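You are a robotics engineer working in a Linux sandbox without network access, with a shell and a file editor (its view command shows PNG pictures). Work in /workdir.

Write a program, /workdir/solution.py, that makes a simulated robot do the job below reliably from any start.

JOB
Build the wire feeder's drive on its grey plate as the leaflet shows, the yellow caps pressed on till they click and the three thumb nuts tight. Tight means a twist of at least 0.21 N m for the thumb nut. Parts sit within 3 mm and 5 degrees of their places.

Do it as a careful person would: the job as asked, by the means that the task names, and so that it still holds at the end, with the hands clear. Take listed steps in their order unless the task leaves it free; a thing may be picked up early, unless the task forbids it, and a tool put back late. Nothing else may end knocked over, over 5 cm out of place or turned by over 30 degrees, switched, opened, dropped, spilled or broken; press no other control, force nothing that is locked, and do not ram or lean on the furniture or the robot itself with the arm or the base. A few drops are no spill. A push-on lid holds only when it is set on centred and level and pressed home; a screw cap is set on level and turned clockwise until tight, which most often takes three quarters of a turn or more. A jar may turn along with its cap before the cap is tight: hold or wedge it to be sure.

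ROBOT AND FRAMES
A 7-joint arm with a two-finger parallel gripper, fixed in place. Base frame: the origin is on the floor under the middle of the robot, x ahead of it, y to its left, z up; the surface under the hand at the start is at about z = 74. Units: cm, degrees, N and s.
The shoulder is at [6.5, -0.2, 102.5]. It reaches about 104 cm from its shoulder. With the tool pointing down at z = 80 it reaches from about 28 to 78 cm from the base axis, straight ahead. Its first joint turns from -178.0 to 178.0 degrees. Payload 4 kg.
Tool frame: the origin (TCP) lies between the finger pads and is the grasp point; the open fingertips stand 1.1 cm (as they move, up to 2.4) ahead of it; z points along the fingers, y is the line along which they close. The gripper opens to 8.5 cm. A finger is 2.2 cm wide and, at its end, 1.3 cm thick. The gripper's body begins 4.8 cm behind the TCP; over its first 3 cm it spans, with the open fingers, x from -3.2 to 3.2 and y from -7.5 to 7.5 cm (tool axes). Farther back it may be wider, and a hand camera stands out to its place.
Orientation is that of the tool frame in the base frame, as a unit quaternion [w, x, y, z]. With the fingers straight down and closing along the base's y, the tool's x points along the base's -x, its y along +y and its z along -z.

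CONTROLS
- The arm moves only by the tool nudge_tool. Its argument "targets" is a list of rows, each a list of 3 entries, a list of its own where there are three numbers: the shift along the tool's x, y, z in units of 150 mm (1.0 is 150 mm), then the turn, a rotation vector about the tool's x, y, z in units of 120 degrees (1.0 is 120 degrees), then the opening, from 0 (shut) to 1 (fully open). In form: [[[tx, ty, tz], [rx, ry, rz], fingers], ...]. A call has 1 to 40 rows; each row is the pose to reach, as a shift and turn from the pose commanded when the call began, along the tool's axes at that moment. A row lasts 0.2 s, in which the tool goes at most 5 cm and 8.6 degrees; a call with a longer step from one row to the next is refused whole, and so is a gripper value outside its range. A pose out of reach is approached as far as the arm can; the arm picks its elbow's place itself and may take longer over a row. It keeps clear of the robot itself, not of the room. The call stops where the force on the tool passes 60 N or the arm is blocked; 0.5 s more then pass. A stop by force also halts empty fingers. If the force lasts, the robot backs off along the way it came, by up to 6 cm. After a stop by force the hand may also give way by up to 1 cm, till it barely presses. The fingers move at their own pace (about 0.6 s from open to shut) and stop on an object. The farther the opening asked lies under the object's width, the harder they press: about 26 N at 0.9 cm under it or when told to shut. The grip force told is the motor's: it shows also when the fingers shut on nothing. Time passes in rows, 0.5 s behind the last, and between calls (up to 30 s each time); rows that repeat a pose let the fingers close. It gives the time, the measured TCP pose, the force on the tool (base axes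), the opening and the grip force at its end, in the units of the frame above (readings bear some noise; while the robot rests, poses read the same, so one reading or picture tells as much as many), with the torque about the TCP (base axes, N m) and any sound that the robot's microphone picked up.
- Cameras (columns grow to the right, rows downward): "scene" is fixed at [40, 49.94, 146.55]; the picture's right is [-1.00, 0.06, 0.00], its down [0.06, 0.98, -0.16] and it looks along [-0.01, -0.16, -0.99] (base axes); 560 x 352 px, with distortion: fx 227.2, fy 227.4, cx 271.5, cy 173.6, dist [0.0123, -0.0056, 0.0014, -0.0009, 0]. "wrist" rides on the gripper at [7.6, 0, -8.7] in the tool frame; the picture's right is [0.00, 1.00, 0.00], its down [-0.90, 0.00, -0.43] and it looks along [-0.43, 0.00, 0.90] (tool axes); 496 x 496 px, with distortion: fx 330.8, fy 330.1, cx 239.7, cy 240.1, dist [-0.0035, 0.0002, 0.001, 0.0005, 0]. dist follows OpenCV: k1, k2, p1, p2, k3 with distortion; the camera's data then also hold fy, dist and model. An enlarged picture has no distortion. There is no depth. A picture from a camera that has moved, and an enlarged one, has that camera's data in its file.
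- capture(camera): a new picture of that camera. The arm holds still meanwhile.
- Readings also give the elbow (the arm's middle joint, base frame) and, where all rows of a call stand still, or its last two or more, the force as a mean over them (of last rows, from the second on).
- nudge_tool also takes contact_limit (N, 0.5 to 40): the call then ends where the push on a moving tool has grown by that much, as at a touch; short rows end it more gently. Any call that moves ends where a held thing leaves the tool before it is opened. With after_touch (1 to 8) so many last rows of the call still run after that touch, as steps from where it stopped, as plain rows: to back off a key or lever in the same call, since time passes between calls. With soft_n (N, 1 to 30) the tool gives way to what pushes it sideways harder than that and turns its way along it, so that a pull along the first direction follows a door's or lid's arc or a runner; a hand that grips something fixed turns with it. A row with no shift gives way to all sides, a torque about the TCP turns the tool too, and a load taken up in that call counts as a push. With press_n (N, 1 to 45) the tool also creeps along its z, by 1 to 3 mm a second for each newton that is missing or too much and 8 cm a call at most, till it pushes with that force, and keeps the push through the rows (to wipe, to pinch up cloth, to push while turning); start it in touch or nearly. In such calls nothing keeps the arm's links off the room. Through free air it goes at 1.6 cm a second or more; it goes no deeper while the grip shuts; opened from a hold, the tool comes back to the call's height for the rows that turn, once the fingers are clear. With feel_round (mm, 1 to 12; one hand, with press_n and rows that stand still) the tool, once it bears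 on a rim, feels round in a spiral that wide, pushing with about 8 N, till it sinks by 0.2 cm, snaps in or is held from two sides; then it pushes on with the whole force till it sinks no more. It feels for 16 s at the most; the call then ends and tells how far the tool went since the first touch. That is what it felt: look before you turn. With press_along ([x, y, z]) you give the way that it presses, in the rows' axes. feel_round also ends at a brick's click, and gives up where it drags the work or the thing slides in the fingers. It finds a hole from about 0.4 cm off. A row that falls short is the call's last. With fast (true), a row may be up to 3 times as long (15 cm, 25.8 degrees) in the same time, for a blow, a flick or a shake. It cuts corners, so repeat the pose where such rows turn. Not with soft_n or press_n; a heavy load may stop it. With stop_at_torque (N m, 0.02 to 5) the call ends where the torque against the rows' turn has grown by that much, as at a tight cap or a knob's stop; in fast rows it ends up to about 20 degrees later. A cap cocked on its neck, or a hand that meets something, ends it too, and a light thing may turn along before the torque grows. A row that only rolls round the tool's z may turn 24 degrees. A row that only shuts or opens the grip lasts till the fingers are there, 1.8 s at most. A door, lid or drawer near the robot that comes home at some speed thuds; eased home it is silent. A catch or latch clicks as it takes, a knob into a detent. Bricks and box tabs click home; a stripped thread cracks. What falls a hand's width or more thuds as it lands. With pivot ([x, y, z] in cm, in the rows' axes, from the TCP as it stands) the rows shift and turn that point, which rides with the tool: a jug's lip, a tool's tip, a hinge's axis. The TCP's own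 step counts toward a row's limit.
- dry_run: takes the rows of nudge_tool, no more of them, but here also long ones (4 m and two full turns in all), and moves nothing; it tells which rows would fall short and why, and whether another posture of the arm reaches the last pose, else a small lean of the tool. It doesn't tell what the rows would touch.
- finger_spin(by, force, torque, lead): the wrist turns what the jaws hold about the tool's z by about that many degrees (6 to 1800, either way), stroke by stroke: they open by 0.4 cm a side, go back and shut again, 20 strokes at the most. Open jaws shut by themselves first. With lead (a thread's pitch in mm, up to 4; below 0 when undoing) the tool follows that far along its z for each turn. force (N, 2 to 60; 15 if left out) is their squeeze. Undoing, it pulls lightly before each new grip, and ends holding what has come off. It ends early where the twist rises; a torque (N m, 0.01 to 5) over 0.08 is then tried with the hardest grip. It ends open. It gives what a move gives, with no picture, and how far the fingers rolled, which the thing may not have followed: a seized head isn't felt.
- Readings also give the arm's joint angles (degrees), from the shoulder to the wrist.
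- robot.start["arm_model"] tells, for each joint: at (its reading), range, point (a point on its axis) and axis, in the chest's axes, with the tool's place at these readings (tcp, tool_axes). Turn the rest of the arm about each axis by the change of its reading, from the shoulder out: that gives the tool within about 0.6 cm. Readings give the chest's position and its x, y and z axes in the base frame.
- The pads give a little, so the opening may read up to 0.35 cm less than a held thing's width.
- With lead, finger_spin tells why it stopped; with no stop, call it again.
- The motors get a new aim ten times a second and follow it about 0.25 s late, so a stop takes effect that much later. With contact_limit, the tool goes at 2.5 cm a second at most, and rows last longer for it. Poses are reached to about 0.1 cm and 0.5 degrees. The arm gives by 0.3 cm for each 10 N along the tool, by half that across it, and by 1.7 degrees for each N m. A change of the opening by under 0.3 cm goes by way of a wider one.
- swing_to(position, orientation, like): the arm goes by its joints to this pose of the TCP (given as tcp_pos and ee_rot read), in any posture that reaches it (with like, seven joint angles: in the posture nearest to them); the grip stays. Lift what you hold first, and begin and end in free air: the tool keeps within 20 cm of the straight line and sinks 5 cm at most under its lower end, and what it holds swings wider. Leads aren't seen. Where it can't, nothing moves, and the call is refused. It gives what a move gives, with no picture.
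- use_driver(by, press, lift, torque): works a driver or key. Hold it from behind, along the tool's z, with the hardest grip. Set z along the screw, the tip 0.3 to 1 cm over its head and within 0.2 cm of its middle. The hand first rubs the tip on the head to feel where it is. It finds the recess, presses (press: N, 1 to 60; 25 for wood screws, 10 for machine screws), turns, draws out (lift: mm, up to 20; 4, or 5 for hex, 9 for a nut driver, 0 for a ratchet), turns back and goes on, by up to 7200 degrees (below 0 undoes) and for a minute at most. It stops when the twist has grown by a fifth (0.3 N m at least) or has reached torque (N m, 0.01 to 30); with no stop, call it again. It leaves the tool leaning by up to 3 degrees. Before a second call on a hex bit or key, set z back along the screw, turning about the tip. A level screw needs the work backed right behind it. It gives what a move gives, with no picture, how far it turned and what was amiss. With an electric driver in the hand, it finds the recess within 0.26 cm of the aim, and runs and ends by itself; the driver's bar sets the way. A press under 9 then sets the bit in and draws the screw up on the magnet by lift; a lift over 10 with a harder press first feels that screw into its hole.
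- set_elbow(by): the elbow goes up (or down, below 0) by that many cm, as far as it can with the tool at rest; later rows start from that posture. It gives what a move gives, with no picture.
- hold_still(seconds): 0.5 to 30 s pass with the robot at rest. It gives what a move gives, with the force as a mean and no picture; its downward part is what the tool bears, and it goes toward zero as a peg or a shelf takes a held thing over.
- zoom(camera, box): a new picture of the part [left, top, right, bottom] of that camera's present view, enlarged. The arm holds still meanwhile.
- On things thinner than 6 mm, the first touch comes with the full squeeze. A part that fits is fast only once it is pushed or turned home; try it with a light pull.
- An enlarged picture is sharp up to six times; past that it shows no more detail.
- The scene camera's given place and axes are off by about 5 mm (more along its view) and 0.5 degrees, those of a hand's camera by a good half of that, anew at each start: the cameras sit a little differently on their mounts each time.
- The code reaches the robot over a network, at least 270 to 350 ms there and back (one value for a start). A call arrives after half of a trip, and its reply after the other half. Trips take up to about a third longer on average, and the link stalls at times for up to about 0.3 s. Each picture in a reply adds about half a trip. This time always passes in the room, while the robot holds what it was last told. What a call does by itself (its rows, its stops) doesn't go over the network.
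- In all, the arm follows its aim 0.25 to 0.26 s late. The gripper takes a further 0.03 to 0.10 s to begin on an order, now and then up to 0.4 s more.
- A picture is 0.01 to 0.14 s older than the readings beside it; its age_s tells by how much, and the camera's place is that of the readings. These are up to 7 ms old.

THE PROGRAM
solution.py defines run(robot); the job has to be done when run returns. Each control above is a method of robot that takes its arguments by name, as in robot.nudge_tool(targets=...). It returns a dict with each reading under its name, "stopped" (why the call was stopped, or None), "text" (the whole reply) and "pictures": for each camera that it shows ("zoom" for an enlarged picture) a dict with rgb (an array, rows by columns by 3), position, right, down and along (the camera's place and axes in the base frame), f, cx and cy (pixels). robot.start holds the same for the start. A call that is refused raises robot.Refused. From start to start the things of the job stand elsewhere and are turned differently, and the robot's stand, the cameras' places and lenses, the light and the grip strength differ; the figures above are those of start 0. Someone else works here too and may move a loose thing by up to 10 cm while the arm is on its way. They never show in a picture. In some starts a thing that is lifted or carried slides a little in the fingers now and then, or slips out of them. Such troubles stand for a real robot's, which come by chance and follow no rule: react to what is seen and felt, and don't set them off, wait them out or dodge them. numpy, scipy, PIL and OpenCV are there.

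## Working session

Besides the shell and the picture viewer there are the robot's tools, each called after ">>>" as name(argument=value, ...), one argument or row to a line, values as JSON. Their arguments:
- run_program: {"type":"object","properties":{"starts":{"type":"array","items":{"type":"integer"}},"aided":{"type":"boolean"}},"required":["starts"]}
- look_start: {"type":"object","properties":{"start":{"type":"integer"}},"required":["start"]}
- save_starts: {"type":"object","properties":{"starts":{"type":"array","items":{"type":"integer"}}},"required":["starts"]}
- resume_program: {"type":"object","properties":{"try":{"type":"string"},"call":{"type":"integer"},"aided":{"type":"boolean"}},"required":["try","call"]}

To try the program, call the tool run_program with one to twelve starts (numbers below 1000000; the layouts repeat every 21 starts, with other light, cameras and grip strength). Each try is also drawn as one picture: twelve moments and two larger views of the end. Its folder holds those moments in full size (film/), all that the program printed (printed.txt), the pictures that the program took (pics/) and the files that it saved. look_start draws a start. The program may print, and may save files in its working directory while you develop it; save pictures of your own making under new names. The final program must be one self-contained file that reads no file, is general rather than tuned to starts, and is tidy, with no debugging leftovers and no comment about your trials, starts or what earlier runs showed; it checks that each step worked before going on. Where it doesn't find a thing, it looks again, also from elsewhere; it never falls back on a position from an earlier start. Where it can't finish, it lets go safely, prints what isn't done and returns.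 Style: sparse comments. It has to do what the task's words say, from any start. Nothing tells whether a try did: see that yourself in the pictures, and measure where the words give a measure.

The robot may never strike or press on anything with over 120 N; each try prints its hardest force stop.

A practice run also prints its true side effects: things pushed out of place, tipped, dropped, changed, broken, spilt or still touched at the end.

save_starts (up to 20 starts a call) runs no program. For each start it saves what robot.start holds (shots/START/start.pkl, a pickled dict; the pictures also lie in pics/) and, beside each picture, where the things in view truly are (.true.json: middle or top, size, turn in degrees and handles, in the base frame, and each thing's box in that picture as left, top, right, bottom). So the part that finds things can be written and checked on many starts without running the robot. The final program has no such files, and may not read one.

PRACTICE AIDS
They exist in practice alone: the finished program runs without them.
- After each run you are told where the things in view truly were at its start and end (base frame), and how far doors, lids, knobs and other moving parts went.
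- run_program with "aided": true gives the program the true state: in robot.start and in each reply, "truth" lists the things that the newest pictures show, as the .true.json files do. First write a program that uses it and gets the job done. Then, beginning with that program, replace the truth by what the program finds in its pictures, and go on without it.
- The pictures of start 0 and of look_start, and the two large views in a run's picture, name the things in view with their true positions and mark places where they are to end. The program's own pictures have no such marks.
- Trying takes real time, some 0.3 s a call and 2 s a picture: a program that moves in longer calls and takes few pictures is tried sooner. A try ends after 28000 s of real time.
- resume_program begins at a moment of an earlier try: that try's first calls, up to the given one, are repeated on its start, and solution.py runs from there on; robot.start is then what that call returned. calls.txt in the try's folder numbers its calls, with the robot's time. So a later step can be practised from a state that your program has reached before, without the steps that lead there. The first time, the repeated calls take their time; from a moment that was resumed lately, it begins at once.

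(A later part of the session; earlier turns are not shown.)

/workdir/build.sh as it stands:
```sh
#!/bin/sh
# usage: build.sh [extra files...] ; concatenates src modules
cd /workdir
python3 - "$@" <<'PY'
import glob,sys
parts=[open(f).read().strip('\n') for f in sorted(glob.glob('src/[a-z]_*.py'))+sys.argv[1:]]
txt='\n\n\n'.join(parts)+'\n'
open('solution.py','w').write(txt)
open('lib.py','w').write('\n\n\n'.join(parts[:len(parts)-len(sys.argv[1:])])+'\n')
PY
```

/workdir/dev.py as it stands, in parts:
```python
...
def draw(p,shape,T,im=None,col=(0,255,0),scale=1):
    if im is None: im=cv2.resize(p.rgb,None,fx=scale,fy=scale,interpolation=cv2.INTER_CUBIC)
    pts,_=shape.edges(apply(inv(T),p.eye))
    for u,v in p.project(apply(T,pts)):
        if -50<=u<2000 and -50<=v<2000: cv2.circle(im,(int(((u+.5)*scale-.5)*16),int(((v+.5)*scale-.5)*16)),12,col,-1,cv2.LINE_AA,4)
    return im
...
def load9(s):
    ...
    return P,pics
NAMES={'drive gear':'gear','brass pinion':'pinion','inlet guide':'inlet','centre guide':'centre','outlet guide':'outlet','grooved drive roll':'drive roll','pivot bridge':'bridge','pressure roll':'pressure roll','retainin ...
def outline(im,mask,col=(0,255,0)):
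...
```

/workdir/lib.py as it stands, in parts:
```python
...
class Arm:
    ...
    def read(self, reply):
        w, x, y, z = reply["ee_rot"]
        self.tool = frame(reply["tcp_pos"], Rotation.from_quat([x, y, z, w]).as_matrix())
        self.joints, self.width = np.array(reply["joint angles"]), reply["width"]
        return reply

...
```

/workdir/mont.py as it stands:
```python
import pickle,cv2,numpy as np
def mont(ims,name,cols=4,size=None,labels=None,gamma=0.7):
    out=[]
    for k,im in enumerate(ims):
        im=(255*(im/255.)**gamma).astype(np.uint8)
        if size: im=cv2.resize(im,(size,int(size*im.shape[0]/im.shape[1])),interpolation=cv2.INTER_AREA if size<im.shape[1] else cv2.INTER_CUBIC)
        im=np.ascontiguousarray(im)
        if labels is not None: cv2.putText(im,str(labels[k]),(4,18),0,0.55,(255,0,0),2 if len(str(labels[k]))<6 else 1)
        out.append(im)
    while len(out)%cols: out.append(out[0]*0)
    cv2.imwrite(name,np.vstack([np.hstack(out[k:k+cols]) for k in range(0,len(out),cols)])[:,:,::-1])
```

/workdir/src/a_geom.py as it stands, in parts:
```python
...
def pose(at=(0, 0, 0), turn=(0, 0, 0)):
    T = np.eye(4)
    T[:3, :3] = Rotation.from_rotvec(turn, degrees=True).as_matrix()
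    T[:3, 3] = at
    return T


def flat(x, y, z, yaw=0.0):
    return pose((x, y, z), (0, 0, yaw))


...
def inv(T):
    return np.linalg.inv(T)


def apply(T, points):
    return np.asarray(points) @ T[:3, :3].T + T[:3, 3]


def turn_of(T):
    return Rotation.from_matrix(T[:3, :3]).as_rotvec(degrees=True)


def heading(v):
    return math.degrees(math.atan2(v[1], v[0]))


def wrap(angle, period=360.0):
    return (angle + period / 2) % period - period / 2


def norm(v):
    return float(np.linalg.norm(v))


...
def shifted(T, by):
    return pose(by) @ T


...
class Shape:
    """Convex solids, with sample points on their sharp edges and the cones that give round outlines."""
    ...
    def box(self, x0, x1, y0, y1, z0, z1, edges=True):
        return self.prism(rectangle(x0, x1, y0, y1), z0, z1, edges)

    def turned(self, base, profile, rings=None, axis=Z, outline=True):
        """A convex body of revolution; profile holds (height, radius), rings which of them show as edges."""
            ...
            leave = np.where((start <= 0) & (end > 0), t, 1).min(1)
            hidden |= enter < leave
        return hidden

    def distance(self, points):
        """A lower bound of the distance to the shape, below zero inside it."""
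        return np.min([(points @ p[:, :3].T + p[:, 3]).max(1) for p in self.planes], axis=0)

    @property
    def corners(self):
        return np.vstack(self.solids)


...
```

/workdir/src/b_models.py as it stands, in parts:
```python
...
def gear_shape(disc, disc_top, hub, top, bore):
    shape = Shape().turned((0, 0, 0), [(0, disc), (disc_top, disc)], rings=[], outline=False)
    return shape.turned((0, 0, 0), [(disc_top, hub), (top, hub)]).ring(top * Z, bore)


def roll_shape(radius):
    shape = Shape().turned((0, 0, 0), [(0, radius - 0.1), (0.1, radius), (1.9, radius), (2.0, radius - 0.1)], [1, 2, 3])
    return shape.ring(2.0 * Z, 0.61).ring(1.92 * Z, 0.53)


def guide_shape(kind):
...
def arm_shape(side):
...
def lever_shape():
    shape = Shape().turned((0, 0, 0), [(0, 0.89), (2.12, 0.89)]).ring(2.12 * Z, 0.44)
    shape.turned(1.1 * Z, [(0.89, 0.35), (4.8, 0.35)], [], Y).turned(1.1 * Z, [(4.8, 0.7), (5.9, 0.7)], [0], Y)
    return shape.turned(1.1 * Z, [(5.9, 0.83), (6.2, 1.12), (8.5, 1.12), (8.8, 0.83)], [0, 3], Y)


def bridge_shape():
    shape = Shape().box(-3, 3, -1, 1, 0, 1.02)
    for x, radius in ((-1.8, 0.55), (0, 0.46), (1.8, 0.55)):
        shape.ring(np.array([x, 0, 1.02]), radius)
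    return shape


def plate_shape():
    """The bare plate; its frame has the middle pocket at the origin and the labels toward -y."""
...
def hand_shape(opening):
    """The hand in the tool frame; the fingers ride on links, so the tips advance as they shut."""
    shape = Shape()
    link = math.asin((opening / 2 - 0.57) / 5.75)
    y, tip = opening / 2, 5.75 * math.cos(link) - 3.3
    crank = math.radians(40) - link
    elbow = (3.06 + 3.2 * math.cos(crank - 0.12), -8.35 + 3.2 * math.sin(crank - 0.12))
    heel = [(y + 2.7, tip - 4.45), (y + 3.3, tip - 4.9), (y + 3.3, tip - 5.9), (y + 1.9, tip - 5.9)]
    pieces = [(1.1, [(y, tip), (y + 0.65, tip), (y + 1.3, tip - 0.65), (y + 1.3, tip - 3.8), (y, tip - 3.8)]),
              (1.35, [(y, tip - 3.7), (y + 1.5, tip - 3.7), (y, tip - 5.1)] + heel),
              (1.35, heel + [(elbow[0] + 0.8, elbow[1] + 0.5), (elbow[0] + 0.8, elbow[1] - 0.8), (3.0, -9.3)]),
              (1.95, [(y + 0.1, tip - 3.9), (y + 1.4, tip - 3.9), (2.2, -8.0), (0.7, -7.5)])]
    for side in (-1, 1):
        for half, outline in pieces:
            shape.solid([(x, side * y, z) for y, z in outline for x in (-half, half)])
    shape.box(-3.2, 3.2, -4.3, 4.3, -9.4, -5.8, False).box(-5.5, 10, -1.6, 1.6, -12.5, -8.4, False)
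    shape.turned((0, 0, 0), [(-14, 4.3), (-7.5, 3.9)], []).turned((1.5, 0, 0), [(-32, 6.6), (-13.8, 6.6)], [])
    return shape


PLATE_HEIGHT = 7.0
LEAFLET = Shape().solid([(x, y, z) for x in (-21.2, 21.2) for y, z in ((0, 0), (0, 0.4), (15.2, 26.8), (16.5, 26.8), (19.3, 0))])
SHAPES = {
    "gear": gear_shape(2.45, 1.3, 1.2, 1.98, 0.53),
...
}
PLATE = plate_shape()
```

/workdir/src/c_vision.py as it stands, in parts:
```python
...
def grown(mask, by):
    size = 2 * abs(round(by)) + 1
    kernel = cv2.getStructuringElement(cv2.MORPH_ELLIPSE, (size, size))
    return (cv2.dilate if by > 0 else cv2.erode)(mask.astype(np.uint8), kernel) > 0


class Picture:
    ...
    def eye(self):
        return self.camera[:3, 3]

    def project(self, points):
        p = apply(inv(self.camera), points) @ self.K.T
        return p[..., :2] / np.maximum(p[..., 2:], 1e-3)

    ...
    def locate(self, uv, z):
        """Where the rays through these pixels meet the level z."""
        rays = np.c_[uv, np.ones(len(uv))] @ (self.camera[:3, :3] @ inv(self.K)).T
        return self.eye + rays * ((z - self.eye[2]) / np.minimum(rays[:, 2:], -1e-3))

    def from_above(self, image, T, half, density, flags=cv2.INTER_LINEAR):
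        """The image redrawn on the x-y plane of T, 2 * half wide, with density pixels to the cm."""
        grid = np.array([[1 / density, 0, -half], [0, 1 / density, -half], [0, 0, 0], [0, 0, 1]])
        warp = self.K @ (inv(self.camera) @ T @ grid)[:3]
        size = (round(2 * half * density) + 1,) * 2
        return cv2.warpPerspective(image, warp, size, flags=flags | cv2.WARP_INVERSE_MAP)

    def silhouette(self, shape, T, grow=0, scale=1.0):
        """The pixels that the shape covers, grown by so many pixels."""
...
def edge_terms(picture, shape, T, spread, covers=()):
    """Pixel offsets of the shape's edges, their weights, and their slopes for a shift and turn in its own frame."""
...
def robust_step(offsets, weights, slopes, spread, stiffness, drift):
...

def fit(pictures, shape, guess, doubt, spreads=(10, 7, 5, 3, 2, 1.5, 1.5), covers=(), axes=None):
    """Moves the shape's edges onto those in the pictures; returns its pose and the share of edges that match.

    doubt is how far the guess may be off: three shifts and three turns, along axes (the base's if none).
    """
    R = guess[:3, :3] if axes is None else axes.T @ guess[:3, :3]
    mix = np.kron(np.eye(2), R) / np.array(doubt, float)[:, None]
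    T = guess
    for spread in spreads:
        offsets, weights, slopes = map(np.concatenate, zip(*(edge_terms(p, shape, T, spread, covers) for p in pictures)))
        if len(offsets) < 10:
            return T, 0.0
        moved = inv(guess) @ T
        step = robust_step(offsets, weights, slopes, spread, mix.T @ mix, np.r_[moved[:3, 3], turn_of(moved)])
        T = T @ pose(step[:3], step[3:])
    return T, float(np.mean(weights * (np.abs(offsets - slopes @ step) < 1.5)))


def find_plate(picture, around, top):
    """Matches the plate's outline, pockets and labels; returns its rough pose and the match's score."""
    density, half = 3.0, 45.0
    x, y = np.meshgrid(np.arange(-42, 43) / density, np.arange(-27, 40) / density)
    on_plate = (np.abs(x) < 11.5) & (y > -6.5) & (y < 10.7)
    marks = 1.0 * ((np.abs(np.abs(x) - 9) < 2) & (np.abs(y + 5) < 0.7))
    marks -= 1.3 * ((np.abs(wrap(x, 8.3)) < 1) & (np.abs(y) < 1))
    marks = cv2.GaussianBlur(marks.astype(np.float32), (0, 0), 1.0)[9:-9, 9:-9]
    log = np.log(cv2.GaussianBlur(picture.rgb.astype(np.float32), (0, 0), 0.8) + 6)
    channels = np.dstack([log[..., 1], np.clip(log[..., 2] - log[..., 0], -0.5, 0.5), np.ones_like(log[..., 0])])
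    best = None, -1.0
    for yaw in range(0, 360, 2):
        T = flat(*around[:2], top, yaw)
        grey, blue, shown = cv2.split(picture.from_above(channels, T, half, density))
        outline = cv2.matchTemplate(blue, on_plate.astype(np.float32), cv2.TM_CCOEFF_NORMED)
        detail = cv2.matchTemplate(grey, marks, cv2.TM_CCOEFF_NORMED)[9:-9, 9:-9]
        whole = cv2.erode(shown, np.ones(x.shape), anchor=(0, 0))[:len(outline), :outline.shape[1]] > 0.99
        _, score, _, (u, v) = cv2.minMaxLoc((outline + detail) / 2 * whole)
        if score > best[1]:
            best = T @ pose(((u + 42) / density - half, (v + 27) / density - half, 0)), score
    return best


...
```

```bash
cd /workdir && python3 - <<'E'
s=open('src/b_models.py').read()
s=s.replace('''    shape.box(-3.2, 3.2, -4.3, 4.3, -9.4, -5.8, False).box(-5.5, 10, -1.6, 1.6, -12.5, -8.4, False)
    shape.turned((0, 0, 0), [(-14, 4.3), (-7.5, 3.9)], []).turned((1.5, 0, 0), [(-32, 6.6), (-13.8, 6.6)], [])
    return shape
''','''    return shape.box(-3.2, 3.2, -4.3, 4.3, -9.4, -5.8)


def wrist_shape():
    shape = Shape().box(-5.5, 10, -1.6, 1.6, -12.5, -8.4).turned((0, 0, 0), [(-14, 4.3), (-7.5, 3.9)])
    return shape.turned((1.5, 0, 0), [(-32, 6.6), (-13.8, 6.6)])
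''')
s=s.replace("PLATE = plate_shape()","PLATE, WRIST = plate_shape(), wrist_shape()")
a=s.index('SHAPES = {'); b=s.index('PLATE, WRIST')
s=s[:a]+'''KINDS = {kind.name: kind for kind in (
    Kind("gear", gear_shape(2.45, 1.3, 1.2, 1.98, 0.53), STEEL, 0),
    Kind("pinion", gear_shape(1.83, 1.25, 1.0, 2.48, 0.43), BRASS, 0),
    Kind("inlet guide", guide_shape("inlet"), (-0.13, 0.2, 0.4), 360),
    Kind("centre guide", guide_shape("centre"), (-0.83, -0.16, -0.3), 180),
    Kind("outlet guide", guide_shape("outlet"), BRASS, 360),
    Kind("drive roll", roll_shape(2.0), (-0.05, -0.41, 0.0), 0),
    Kind("red arm", arm_shape(-1), (0.82, 0.19, -0.7), 360),
    Kind("blue arm", arm_shape(1), (-0.49, 0.8, -0.4), 360),
    Kind("bridge", bridge_shape(), STEEL, 180),
    Kind("pressure roll", roll_shape(1.8), (-0.23, 0.36, -1.2), 0),
    Kind("cap", Shape(0.15).turned((0, 0, 0), [(0, 0.95), (1.35, 0.95), (1.62, 0.72)], [0, 1]), (0.05, -0.95, 0.2), 0),
    Kind("lever", lever_shape(), (-0.19, 0.28, -0.45), 360),
    Kind("nut", Shape(0.15).turned((0, 0, 0), [(0.3, 1.47), (1.95, 1.47), (2.13, 1.31)], [2]), (-0.2, 0.31, -0.9), 0),
)}
'''+s[b:]
s=s.replace('''PLATE_HEIGHT = 7.0
''','''@dataclass(eq=False)
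class Kind:
    name: str
    shape: Shape
    tone: tuple     # log red/green, log blue/green and log green, less those of the table
    period: float   # the turn after which it looks the same again; 0 if it is round


@dataclass(eq=False)
class Thing:
    kind: Kind
    T: np.ndarray

    @property
    def middle(self):
        return apply(self.T, self.kind.shape.middle)


PLATE_HEIGHT = 7.0
STEEL, BRASS = (-0.19, 0.27, 0.0), (0.06, -0.59, -0.2)
''')
open('src/b_models.py','w').write(s)
s=open('src/a_geom.py').read()
s=s.replace('''    @property
    def corners(self):
        return np.vstack(self.solids)
''','''    @cached_property
    def corners(self):
        return np.vstack(self.solids)

    @cached_property
    def middle(self):
        return (self.corners.min(0) + self.corners.max(0)) / 2

    @cached_property
    def radius(self):
        return np.linalg.norm(self.corners - self.middle, axis=1).max()
''')
open('src/a_geom.py','w').write(s)

s=open('src/c_vision.py').read()
s=s.replace('''    def project(self, points):''','''    @cached_property
    def tones(self):
        log = np.log(cv2.GaussianBlur(self.rgb.astype(np.float32), (0, 0), 0.9) + 4)
        return np.dstack([log[..., 0] - log[..., 1], log[..., 2] - log[..., 1], log[..., 1]])

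    def density(self, point):
        """Pixels to the cm at that point."""
        return self.K[0, 0] / max(1.0, (point - self.eye) @ self.camera[:3, 2])

    def project(self, points):''')
s+='''

def likeness(tones, tone, tolerance):
    return np.exp(-0.5 * (((tones - np.float32(tone)) / np.float32(tolerance)) ** 2).sum(-1))


def table_tones(picture, wood):
    """The picture's tones less those of the table, and how much each pixel looks like the table."""
    tones = picture.tones - np.float32([*wood, 0])
    wooden = likeness(tones[..., :2], 0, (0.09, 0.1))
    if (wooden > 0.7).any():
        tones[..., 2] -= np.median(tones[wooden > 0.7, 2])
    return tones, wooden


def find_leaflet(picture, plate, wood):
    """Matches the leaflet's front edge behind the plate; returns its pose and the match's score."""
    density, half = 2.0, 50.0
    x, y = np.meshgrid(np.arange(-50, 51) / density, np.arange(-8, 9) / density)
    pattern = np.float32(np.where(np.abs(x) < 21.2, np.sign(y), -1.0 * (y < 2)))
    tones, wooden = table_tones(picture, wood)
    evidence = likeness(tones, (-0.13, 0.17, 0.5), (0.1, 0.1, 0.7)) - wooden
    best = None, -1.0
    for yaw in range(-40, 41):
        T = plate @ flat(0, 30, -PLATE_HEIGHT, yaw)
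        scores = cv2.matchTemplate(picture.from_above(evidence, T, half, density), pattern, cv2.TM_CCORR)
        _, score, _, (u, v) = cv2.minMaxLoc(scores / np.abs(pattern).sum())
        if score > best[1]:
            best = T @ pose(((u + 50) / density - half, (v + 8) / density - half, 0)), score
    return best


def blobs(mask, least):
    """The mask's connected patches of at least so many pixels, the largest first."""
    count, labels, stats, _ = cv2.connectedComponentsWithStats(mask.astype(np.uint8))
    areas = stats[:, cv2.CC_STAT_AREA]
    return [labels == k for k in sorted(range(1, count), key=lambda k: -areas[k]) if areas[k] >= least]


def table_mask(wooden):
    """The outline of the table top, with all that stands on it."""
    patches = blobs(grown(wooden > 0.6, -2), 1500)
    mask = np.zeros(wooden.shape, np.uint8)
    if patches:
        cv2.fillConvexPoly(mask, cv2.convexHull(cv2.findNonZero(np.any(patches, axis=0).astype(np.uint8))), 1)
    return mask > 0


def identify(picture, around, wood, covers):
    """The part that best explains what stands near a point of the table, or None."""
    tones, wooden = table_tones(picture, wood)
    free = ~np.any([picture.silhouette(shape, T, 2) for shape, T in covers], axis=0)
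    scale = min(1.0, 8 / picture.density(around))
    size = tuple(np.round(np.array(free.shape) * scale).astype(int).tolist())
    centre = picture.project(around + Z) * scale
    v, u = np.indices(size)
    near = np.hypot(u - centre[0], v - centre[1]) < 0.8 * picture.density(around) * scale
    guesses, maps = [], {}
    for kind in KINDS.values():
        like = likeness(tones, kind.tone, (0.12 + 0.25 * abs(kind.tone[0]), 0.12 + 0.3 * abs(kind.tone[1]), 0.8))
        maps[kind] = (np.sqrt(like) * (1 - wooden) - wooden) * free
        evidence = cv2.resize(maps[kind], size[::-1], interpolation=cv2.INTER_AREA)
        if evidence[near].max(initial=0) < 0.5:
            continue
        for yaw in np.arange(0, kind.period or 1, 10):
            T = flat(*around, yaw) @ pose(-kind.shape.middle * (1, 1, 0))
            pattern = np.float32(picture.silhouette(kind.shape, T, 0, scale))
            anchor = tuple(np.clip(np.round(centre), 0, np.array(size[::-1]) - 1).astype(int).tolist())
            sums, touching = (cv2.filter2D(image, -1, pattern, anchor=anchor, borderType=cv2.BORDER_CONSTANT)
                              for image in (evidence, np.float32(near)))
            _, score, _, peak = cv2.minMaxLoc(sums * (touching > 2))
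            a, b = picture.locate(np.array([anchor, peak]) / scale, around[2] + 1)
            guesses.append((score, kind, shifted(T, b - a)))
    guesses.sort(key=lambda guess: -guess[0])
    tried, best = [], (0.0, None)
    for score, kind, T in guesses:
        if score < 0.75 * guesses[0][0] or len(tried) == 5:
            break
        if any(kind is other and abs(wrap(turn_of(inv(S) @ T)[2], kind.period or 1)) < 35 for other, S in tried):
            continue
        tried.append((kind, T))
        T, match = fit([picture], kind.shape, T, (0.3, 0.3, 0.01, 0.01, 0.01, 6), covers=covers)
        inside = picture.silhouette(kind.shape, T)
        cover, merit = maps[kind][inside].sum() / max(1, inside.sum()), maps[kind][inside].sum() * (1 + match)
        picture.notes = getattr(picture, "notes", []) + [(kind.name, round(float(score)), round(float(cover), 2), round(match, 2), round(float(merit)))]
        if cover > 0.45 and match > 0.25 and merit > best[0]:
            best = merit, Thing(kind, T)
    return best[1]
'''
open('src/c_vision.py','w').write(s)
E
./build.sh
sed -i "s/'inlet guide':'inlet','centre guide':'centre','outlet guide':'outlet'/'inlet guide':'inlet guide','centre guide':'centre guide','outlet guide':'outlet guide'/" dev.py
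cat > tmp/t8.py <<'E'
exec(open('/workdir/dev.py').read())
ims=[];lab=[]
for s in (2,3,6,8,12,15):
    P,pics=load9(s)
    S=[p for p in pics if p.tag=='survey']; p=S[3]
    g=np.array([(x,y,-7) for x in range(-50,51,2) for y in range(-12,20,2) if abs(x)>15])
    uv=p.project(apply(P,g)); uv=uv[p.inside(uv)].astype(int); uv=uv[~p.silhouette(hand_shape(8.5),p.tool)[uv[:,1],uv[:,0]]]
    wood=np.median(p.tones[uv[:,1],uv[:,0],:2],0)
    L,sc=find_leaflet(p,P,wood); print(s,wood,(inv(P)@L)[:3,3],turn_of(inv(P)@L)[2],sc)
    for p in pics:
        if p.tag!='part': continue
        t=min(p.truth,key=lambda t:norm(p.project(np.array(t['centre']))-248)); k=NAMES[t['name']]
        t0=time.time()
        th=identify(p,np.array([t['centre'][0]+.3,t['centre'][1]-.3,P[2,3]-7]),wood,[(PLATE,P),(hand_shape(8.5),p.tool),(LEAFLET,L)])
        if th is None: print('  NONE',k,getattr(p,'notes',0)); ims.append(p.rgb); lab.append('NONE'); continue
        print('  ','' if k in th.kind.name else 'WRONG',k,(th.middle-t['centre'])[:2].round(2),round(wrap(heading(th.T[:3,0])-t['yaw'],th.kind.period or 1e-9),1),p.notes,round(time.time()-t0,2)) if s in (3,12) or k not in th.kind.name or norm((th.middle-t['centre'])[:2])>.2 or abs(wrap(heading(th.T[:3,0])-t['yaw'],th.kind.period or 1e-9))>2 else 0
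        if s in (3,12): ims.append(draw(p,th.kind.shape,th.T)); lab.append(th.kind.name)
mont(ims,'tmp/a.png',cols=8,size=245,labels=lab,gamma=0.8)
E
python3 tmp/t8.py
```

```text
2 [ 0.04  -0.193] [-6.821 24.759 -7.   ] 2.000000000000007 0.7884634733200073
  NONE pressure roll [('lever', 628, 0.62, 0.12, 12633), ('lever', 590, 0.56, 0.09, 10932), ('lever', 516, 0.49, 0.13, 10187), ('bridge', 508, 0.5, 0.04, 8760), ('lever', 506, 0.63, 0.12, 10536)]
3 [ 0.062 -0.227] [ 5.113 23.588 -7.   ] 0.9999999999999949 0.7681830525398254
    gear [-0.01 -0.06] 0.0 [('gear', 1067, 0.86, 1.0, 35535)] 2.22
    inlet guide [-0.02 -0.1 ] -0.2 [('inlet guide', 293, 0.72, 0.95, 11025), ('inlet guide', 234, 0.53, 0.58, 6685)] 2.17
    pinion [ 0.04 -0.07] -0.0 [('pinion', 559, 0.63, 0.94, 17607), ('outlet guide', 422, 0.47, 0.42, 9148)] 1.12
    drive roll [0.03 0.03] -0.0 [('drive roll', 849, 0.87, 0.95, 24874)] 1.12
    gear [-0.04 -0.05] 0.0 [('gear', 1109, 0.86, 1.0, 33866)] 2.14
    drive roll [ 0.02 -0.05] -0.0 [('drive roll', 863, 0.86, 0.89, 23742)] 1.08
    centre guide [-0.03 -0.05] 0.0 [('centre guide', 482, 0.79, 0.9, 17415)] 0.57
    outlet guide [-0.02  0.03] 0.5 [('outlet guide', 508, 0.81, 0.92, 13308), ('outlet guide', 445, 0.66, 0.72, 9931)] 1.15
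    arm [-0.04  0.01] 0.1 [('red arm', 1780, 0.76, 0.9, 63131)] 1.01
  NONE pressure roll [('gear', 875, 0.62, 0.13, 18128), ('bridge', 679, 0.73, 0.06, 13311), ('lever', 667, 0.67, 0.12, 14127), ('bridge', 662, 0.72, 0.05, 12705)]
    cap [-0.   -0.09] -0.0 [('cap', 181, 0.93, 1.0, 7427)] 0.9
    pressure roll [-0.04 -0.03] -0.0 [('nut', 525, 0.76, 0.22, 11880), ('pressure roll', 422, 0.5, 0.89, 17249)] 2.06
    lever [ 0.   -0.05] 0.3 [('lever', 496, 0.66, 0.9, 25650)] 2.09
    lever [-0.03 -0.06] -0.3 [('lever', 563, 0.7, 0.91, 25587)] 1.97
    arm [-0.03  0.  ] 0.4 [('blue arm', 1769, 0.83, 0.94, 46638)] 1.35
    bridge [-0.02 -0.08] -0.4 [('bridge', 481, 0.49, 0.94, 16194)] 2.46
6 [-0.    -0.181] [-9.57  24.646 -7.   ] 5.000000000000003 0.779536783695221
  NONE bridge [('bridge', 375, 0.43, 0.34, 12111)]
8 [ 0.063 -0.197] [ 1.378 22.975 -7.   ] -0.9999999999999998 0.7447640895843506
12 [ 0.051 -0.201] [-1.519 24.11  -7.   ] -5.000000000000001 0.7731839418411255
    drive roll [-0.03 -0.08] -0.0 [('drive roll', 828, 0.88, 0.9, 24240)] 1.01
    drive roll [-0.02  0.03] 0.0 [('drive roll', 797, 0.9, 0.68, 21326)] 1.02
    pinion [-0.01  0.04] -0.0 [('pinion', 670, 0.87, 0.79, 17387)] 1.1
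    gear [-0.08 -0.04] -0.0 [('gear', 1233, 0.86, 0.93, 31982)] 2.28
    gear [-0.1   0.02] 0.0 [('gear', 1290, 0.81, 0.79, 31835)] 2.29
    inlet guide [-0.09  0.04] -0.2 [('inlet guide', 368, 0.66, 0.85, 10723), ('inlet guide', 287, 0.46, 0.55, 6412)] 2.36
    outlet guide [ 0.04 -0.06] 0.0 [('outlet guide', 369, 0.86, 0.88, 11182), ('outlet guide', 340, 0.72, 0.6, 7969)] 1.14
  NONE pressure roll [('lever', 681, 0.6, 0.1, 12641), ('lever', 669, 0.58, 0.08, 11670), ('lever', 599, 0.51, 0.09, 10946), ('lever', 594, 0.61, 0.16, 11825), ('lever', 592, 0.51, 0.09, 10810)]
    bridge [-0.06 -0.03] 0.3 [('bridge', 477, 0.49, 0.86, 17547)] 1.93
    centre guide [0.04 0.01] 0.7 [('centre guide', 300, 0.88, 0.82, 12912)] 0.53
    arm [-0.06  0.04] 0.1 [('red arm', 1426, 0.63, 0.88, 54634)] 0.94
    pressure roll [-0.05 -0.03] 0.0 [('pressure roll', 507, 0.74, 0.8, 20632), ('nut', 416, 0.7, 0.25, 9189)] 1.19
    arm [-0.01 -0.04] -0.2 [('blue arm', 1741, 0.84, 0.97, 47721)] 1.93
    lever [-0.07  0.  ] -0.2 [('lever', 660, 0.67, 0.82, 21084)] 2.1
    cap [0.   0.02] -0.0 [('cap', 252, 0.91, 0.99, 6811)] 1.07
    lever [-0.09 -0.04] 0.3 [('lever', 614, 0.69, 0.77, 19055)] 2.16
15 [ 0.054 -0.209] [ 5.113 23.588 -7.   ] 0.9999999999999998 0.7495058178901672
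```

View /workdir/tmp/a.png

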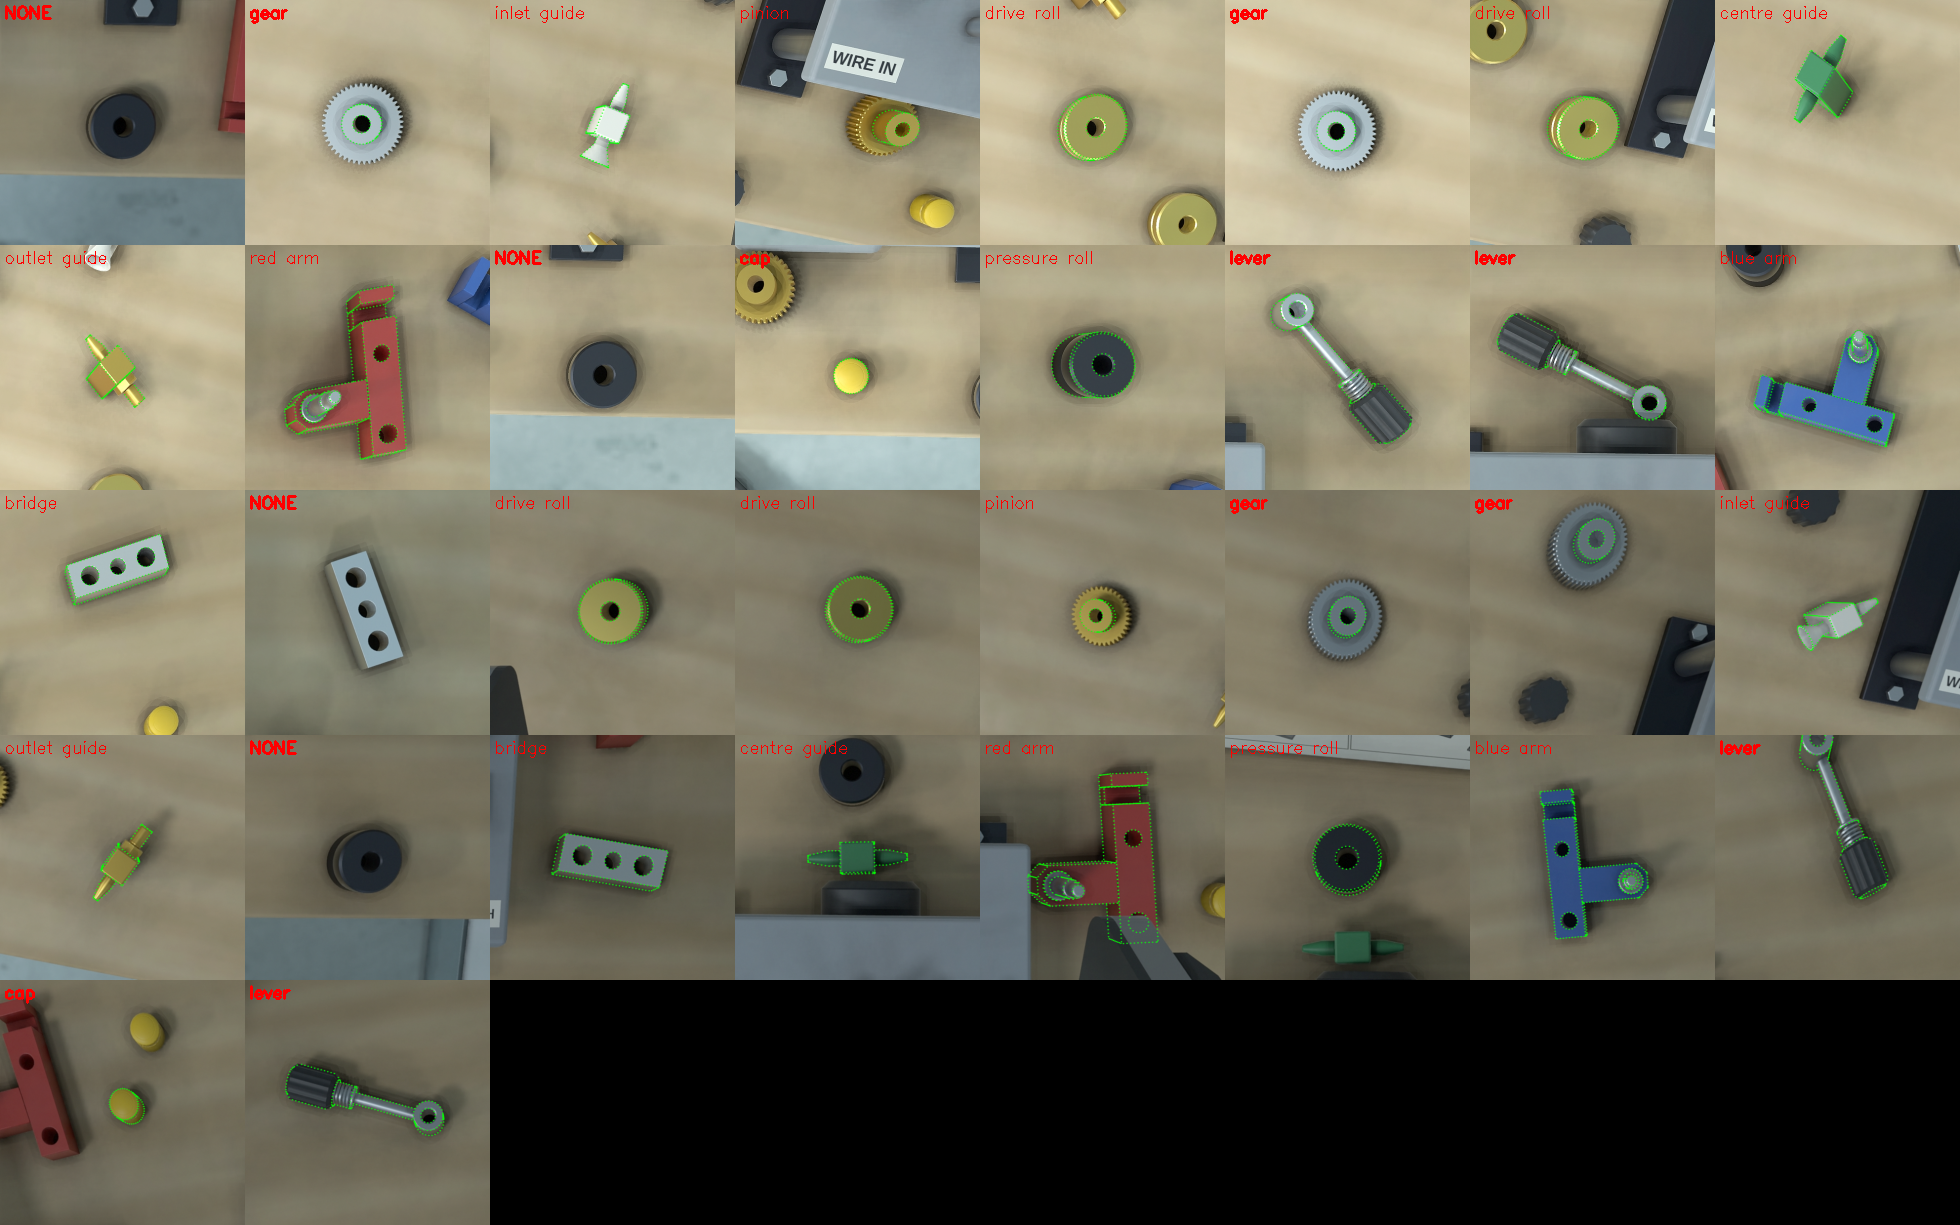

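```bash
cd /workdir && python3 - <<'E'
s=open('src/c_vision.py').read()
a=s.index('def fit(pictures'); b=s.index('def find_plate')
s=s[:a]+'''def fit(pictures, shape, guess, doubt, reach=0.35, covers=(), axes=None):
    """Moves the shape's edges onto those in the pictures; returns its pose and the share of edges that match.

    doubt is how far the guess may be off: three shifts and three turns, along axes (the base's if none).
    """
    R = guess[:3, :3] if axes is None else axes.T @ guess[:3, :3]
    mix = np.kron(np.eye(2), R) / np.array(doubt, float)[:, None]
    T = guess
    for spread in np.geomspace(max(2.0, reach * pictures[0].density(guess[:3, 3])), 1.5, 10):
        offsets, weights, slopes = map(np.concatenate, zip(*(edge_terms(p, shape, T, spread, covers) for p in pictures)))
        if len(offsets) < 10:
            return T, 0.0
        moved = inv(guess) @ T
        step = robust_step(offsets, weights, slopes, spread, mix.T @ mix, np.r_[moved[:3, 3], turn_of(moved)])
        T = T @ pose(step[:3], step[3:])
    return T, float(np.mean(weights * (np.abs(offsets - slopes @ step) < 1.5)))


'''+s[b:]
s=s.replace('''        tones[..., 2] -= np.median(tones[wooden > 0.7, 2])
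    return tones, wooden
''','''        tones[..., 2] -= np.median(tones[wooden > 0.7, 2])
    return tones, wooden * np.clip(2.5 * (tones[..., 2] + 1.0), 0, 1)
''')
a=s.index('def identify(')
s=s[:a]+'''def evidence_for(kind, tones, wooden):
    """From 1 where a pixel has the kind's colour to -1 where it shows the table."""
    like = likeness(tones, kind.tone, (0.17 + 0.35 * abs(kind.tone[0]), 0.17 + 0.4 * abs(kind.tone[1]), 1.1))
    return like * (1 - wooden) - wooden


def outline_guesses(picture, kind, evidence, around):
    """For each turn of the kind, its best place near a point of the table: (area explained, kind, pose)."""
    scale = min(1.0, 8 / picture.density(around))
    evidence = cv2.resize(evidence, None, fx=scale, fy=scale, interpolation=cv2.INTER_AREA)
    centre = picture.project(around + Z) * scale
    v, u = np.indices(evidence.shape)
    away = np.hypot(u - centre[0], v - centre[1]) / (picture.density(around) * scale)
    if evidence[away < 1.2].max(initial=0) < 0.5:
        return
    for yaw in np.arange(0, kind.period or 1, 10):
        T = flat(*around, yaw) @ pose(-kind.shape.middle * (1, 1, 0))
        pattern = picture.silhouette(kind.shape, T, 0, scale)
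        left, top, wide, high = cv2.boundingRect(pattern.astype(np.uint8))
        if wide:
            sums = cv2.filter2D(evidence, -1, np.float32(pattern[top:top + high, left:left + wide]),
                                borderType=cv2.BORDER_CONSTANT)
            _, score, _, peak = cv2.minMaxLoc(sums * (away < 0.6 * kind.shape.radius + 1))
            a, b = picture.locate(np.array([(left + wide // 2, top + high // 2), peak]) / scale, around[2] + 1)
            yield score, kind, shifted(T, b - a)


def identify(picture, around, wood, covers):
    """The part that best explains what stands near a point of the table, or None."""
    tones, wooden = table_tones(picture, wood)
    free = table_mask(wooden) & ~np.any([picture.silhouette(shape, T, 2) for shape, T in covers], axis=0)
    maps = {kind: evidence_for(kind, tones, wooden) * free for kind in KINDS.values()}
    guesses = [guess for kind in maps for guess in outline_guesses(picture, kind, maps[kind], around)]
    guesses.sort(key=lambda guess: -guess[0])
    tried, best = [], (0.0, None)
    for score, kind, T in guesses:
        if score < 0.7 * guesses[0][0] or len(tried) == 6:
            break
        if any(kind is other and abs(wrap(turn_of(inv(S) @ T)[2], kind.period or 1)) < 15 for other, S in tried):
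            continue
        tried.append((kind, T))
        T, match = fit([picture], kind.shape, T, (0.3, 0.3, 0.01, 0.01, 0.01, 6), covers=covers)
        inside = maps[kind][picture.silhouette(kind.shape, T)]
        merit = inside.sum() * (1 + match)
        picture.notes = getattr(picture, "notes", []) + [(kind.name, round(float(score)), round(float(inside.mean()), 2), round(match, 2), round(float(merit)))]
        if merit > best[0] and inside.mean() > 0.35 and match > 0.3:
            best = merit, Thing(kind, T)
    return best[1]
'''
open('src/c_vision.py','w').write(s)
E
./build.sh; sed -i 's/if s in (3,12) or k not in/if s in (6,) or k not in/' tmp/t8.py; python3 tmp/t8.py
```

```text
2 [ 0.04  -0.193] [-6.821 24.759 -7.   ] 2.000000000000007 0.7882028222084045
3 [ 0.062 -0.227] [ 5.113 23.588 -7.   ] 0.9999999999999949 0.7687680125236511
6 [-0.    -0.181] [-9.57  24.646 -7.   ] 5.000000000000003 0.7797797918319702
    gear [ 0.03 -0.06] -0.0 [('gear', 1300, 0.88, 0.83, 30712)] 0.98
    gear [-0.01 -0.  ] 0.0 [('gear', 1173, 0.89, 0.87, 31464)] 0.92
    drive roll [-0.02 -0.05] -0.0 [('drive roll', 955, 0.88, 0.88, 26460), ('pinion', 677, 0.66, 0.2, 10136)] 0.59
    inlet guide [-0.03 -0.03] 0.1 [('inlet guide', 573, 0.74, 0.77, 13783), ('inlet guide', 461, 0.61, 0.52, 9201), ('inlet guide', 402, 0.6, 0.38, 7821)] 1.17
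    centre guide [-0.04 -0.01] 0.3 [('centre guide', 378, 0.84, 0.87, 11217)] 0.38
    outlet guide [ 0.06 -0.08] -0.4 [('outlet guide', 436, 0.81, 0.9, 12786), ('outlet guide', 408, 0.7, 0.57, 9030)] 0.58
    pinion [-0.05 -0.04] -0.0 [('pinion', 660, 0.91, 1.0, 25416)] 0.44
    arm [-0.05 -0.02] 0.1 [('red arm', 1842, 0.75, 0.9, 58525), ('red arm', 1417, 0.66, 0.14, 25860)] 0.77
    drive roll [ 0.   -0.07] -0.0 [('drive roll', 793, 0.9, 0.88, 30241)] 0.47
    bridge [ 0.02 -0.05] 0.1 [('bridge', 475, 0.47, 0.97, 19357)] 0.85
    cap [ 0.04 -0.02] 0.0 [('cap', 259, 0.92, 1.0, 10981)] 0.46
    lever [-0.07 -0.08] 0.4 [('lever', 733, 0.71, 0.91, 21005)] 0.99
    arm [-0.02 -0.03] -0.2 [('blue arm', 1653, 0.84, 0.95, 45679)] 1.08
    pressure roll [-0.1  -0.02] -0.0 [('pressure roll', 639, 0.75, 0.89, 16841), ('nut', 584, 0.67, 0.26, 6998)] 1.02
    lever [-0.09 -0.  ] -0.4 [('lever', 616, 0.76, 0.91, 24422)] 0.95
    pressure roll [ 0.   -0.04] -0.0 [('pressure roll', 583, 0.79, 0.86, 17578), ('nut', 479, 0.81, 0.29, 8526)] 0.96
8 [ 0.063 -0.197] [ 1.378 22.975 -7.   ] -0.9999999999999998 0.7434305548667908
12 [ 0.051 -0.201] [-1.519 24.11  -7.   ] -5.000000000000001 0.7718691229820251
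15 [ 0.054 -0.209] [ 5.113 23.588 -7.   ] 0.9999999999999998 0.7490214109420776
```

```bash
cd /workdir
python3 - <<'E'
import pickle,numpy as np
np.set_printoptions(precision=2,suppress=True)
s=pickle.load(open('shots/3/start.pkl','rb'))
m=s['arm_model']
for k in m: print(k,np.array(m[k]))
print({k:v for k,v in s.items() if k not in('pictures','arm_model','truth','text')})
E
cat runs/009_start7/printed.txt | tail -8; tail -5 runs/009_start7/calls.txt | cut -c1-330; tail -3 runs/009_start16/calls.txt | cut -c1-330
```

```text
at [ -15.36   13.34   26.63   76.83   -5.94   91.18 -138.77]
range [[-175.  175.]
 [-126.  126.]
 [-175.  175.]
 [   2.  145.]
 [-175.  175.]
 [-117.  117.]
 [-175.  175.]]
point [[  6.     0.   -12.84]
 [  5.86  -0.52   0.  ]
 [ 10.37  -2.42  20.47]
 [ 15.47  -3.23  40.87]
 [ 31.56 -16.49  41.24]
 [ 39.53 -23.46  41.46]
 [ 39.55 -23.45  24.72]]
axis [[ 0.    0.    1.  ]
 [ 0.26  0.96  0.  ]
 [-0.22  0.06 -0.97]
 [ 0.66  0.75 -0.1 ]
 [-0.75  0.66 -0.02]
 [ 0.66  0.75  0.  ]
 [-0.    0.    1.  ]]
slides [False False False False False False False]
tcp [ 39.55 -23.45  10.51]
tool_axes [[-1.  0. -0.]
 [ 0.  1. -0.]
 [ 0. -0. -1.]]
{'stopped': None, 'time': 0.0, 'tcp_pos': [39.55, -23.45, 112.98], 'ee_rot': [0.0, 0.0, 1.0, 0.0], 'ft_force': [-0.4, 0.4, 0.3], 'moment': [0.05, 0.0, 0.0], 'width': 8.53, 'finger_force': 0.0, 'joint angles': [-15.4, 13.3, 26.6, 76.8, -5.9, 91.2, -138.8], 'elbow': [15.39, -3.4, 143.37], 'chest position': [-0.01, -0.0, 102.48], 'chest axes': [[1.0, -0.0002, 0.0], [0.0002, 1.0, 0.0], [0.0, 0.0, 1.0]]}
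  File "solution.py", line 514, in swing
    reply = self.robot.swing_to(position=T[:3, 3].tolist(), orientation=[w, x, y, z], like=joints.tolist())
    return self._answer()
           ~~~~~~~~~~~~^^
Refused: it found no way there; nothing moved
9 30.3 s swing_to
10 30.7 s zoom
11 39.5 s swing_to
12 39.8 s zoom
13 40.3 s zoom
11 33.3 s swing_to
12 33.7 s zoom
13 34.3 s zoom
```

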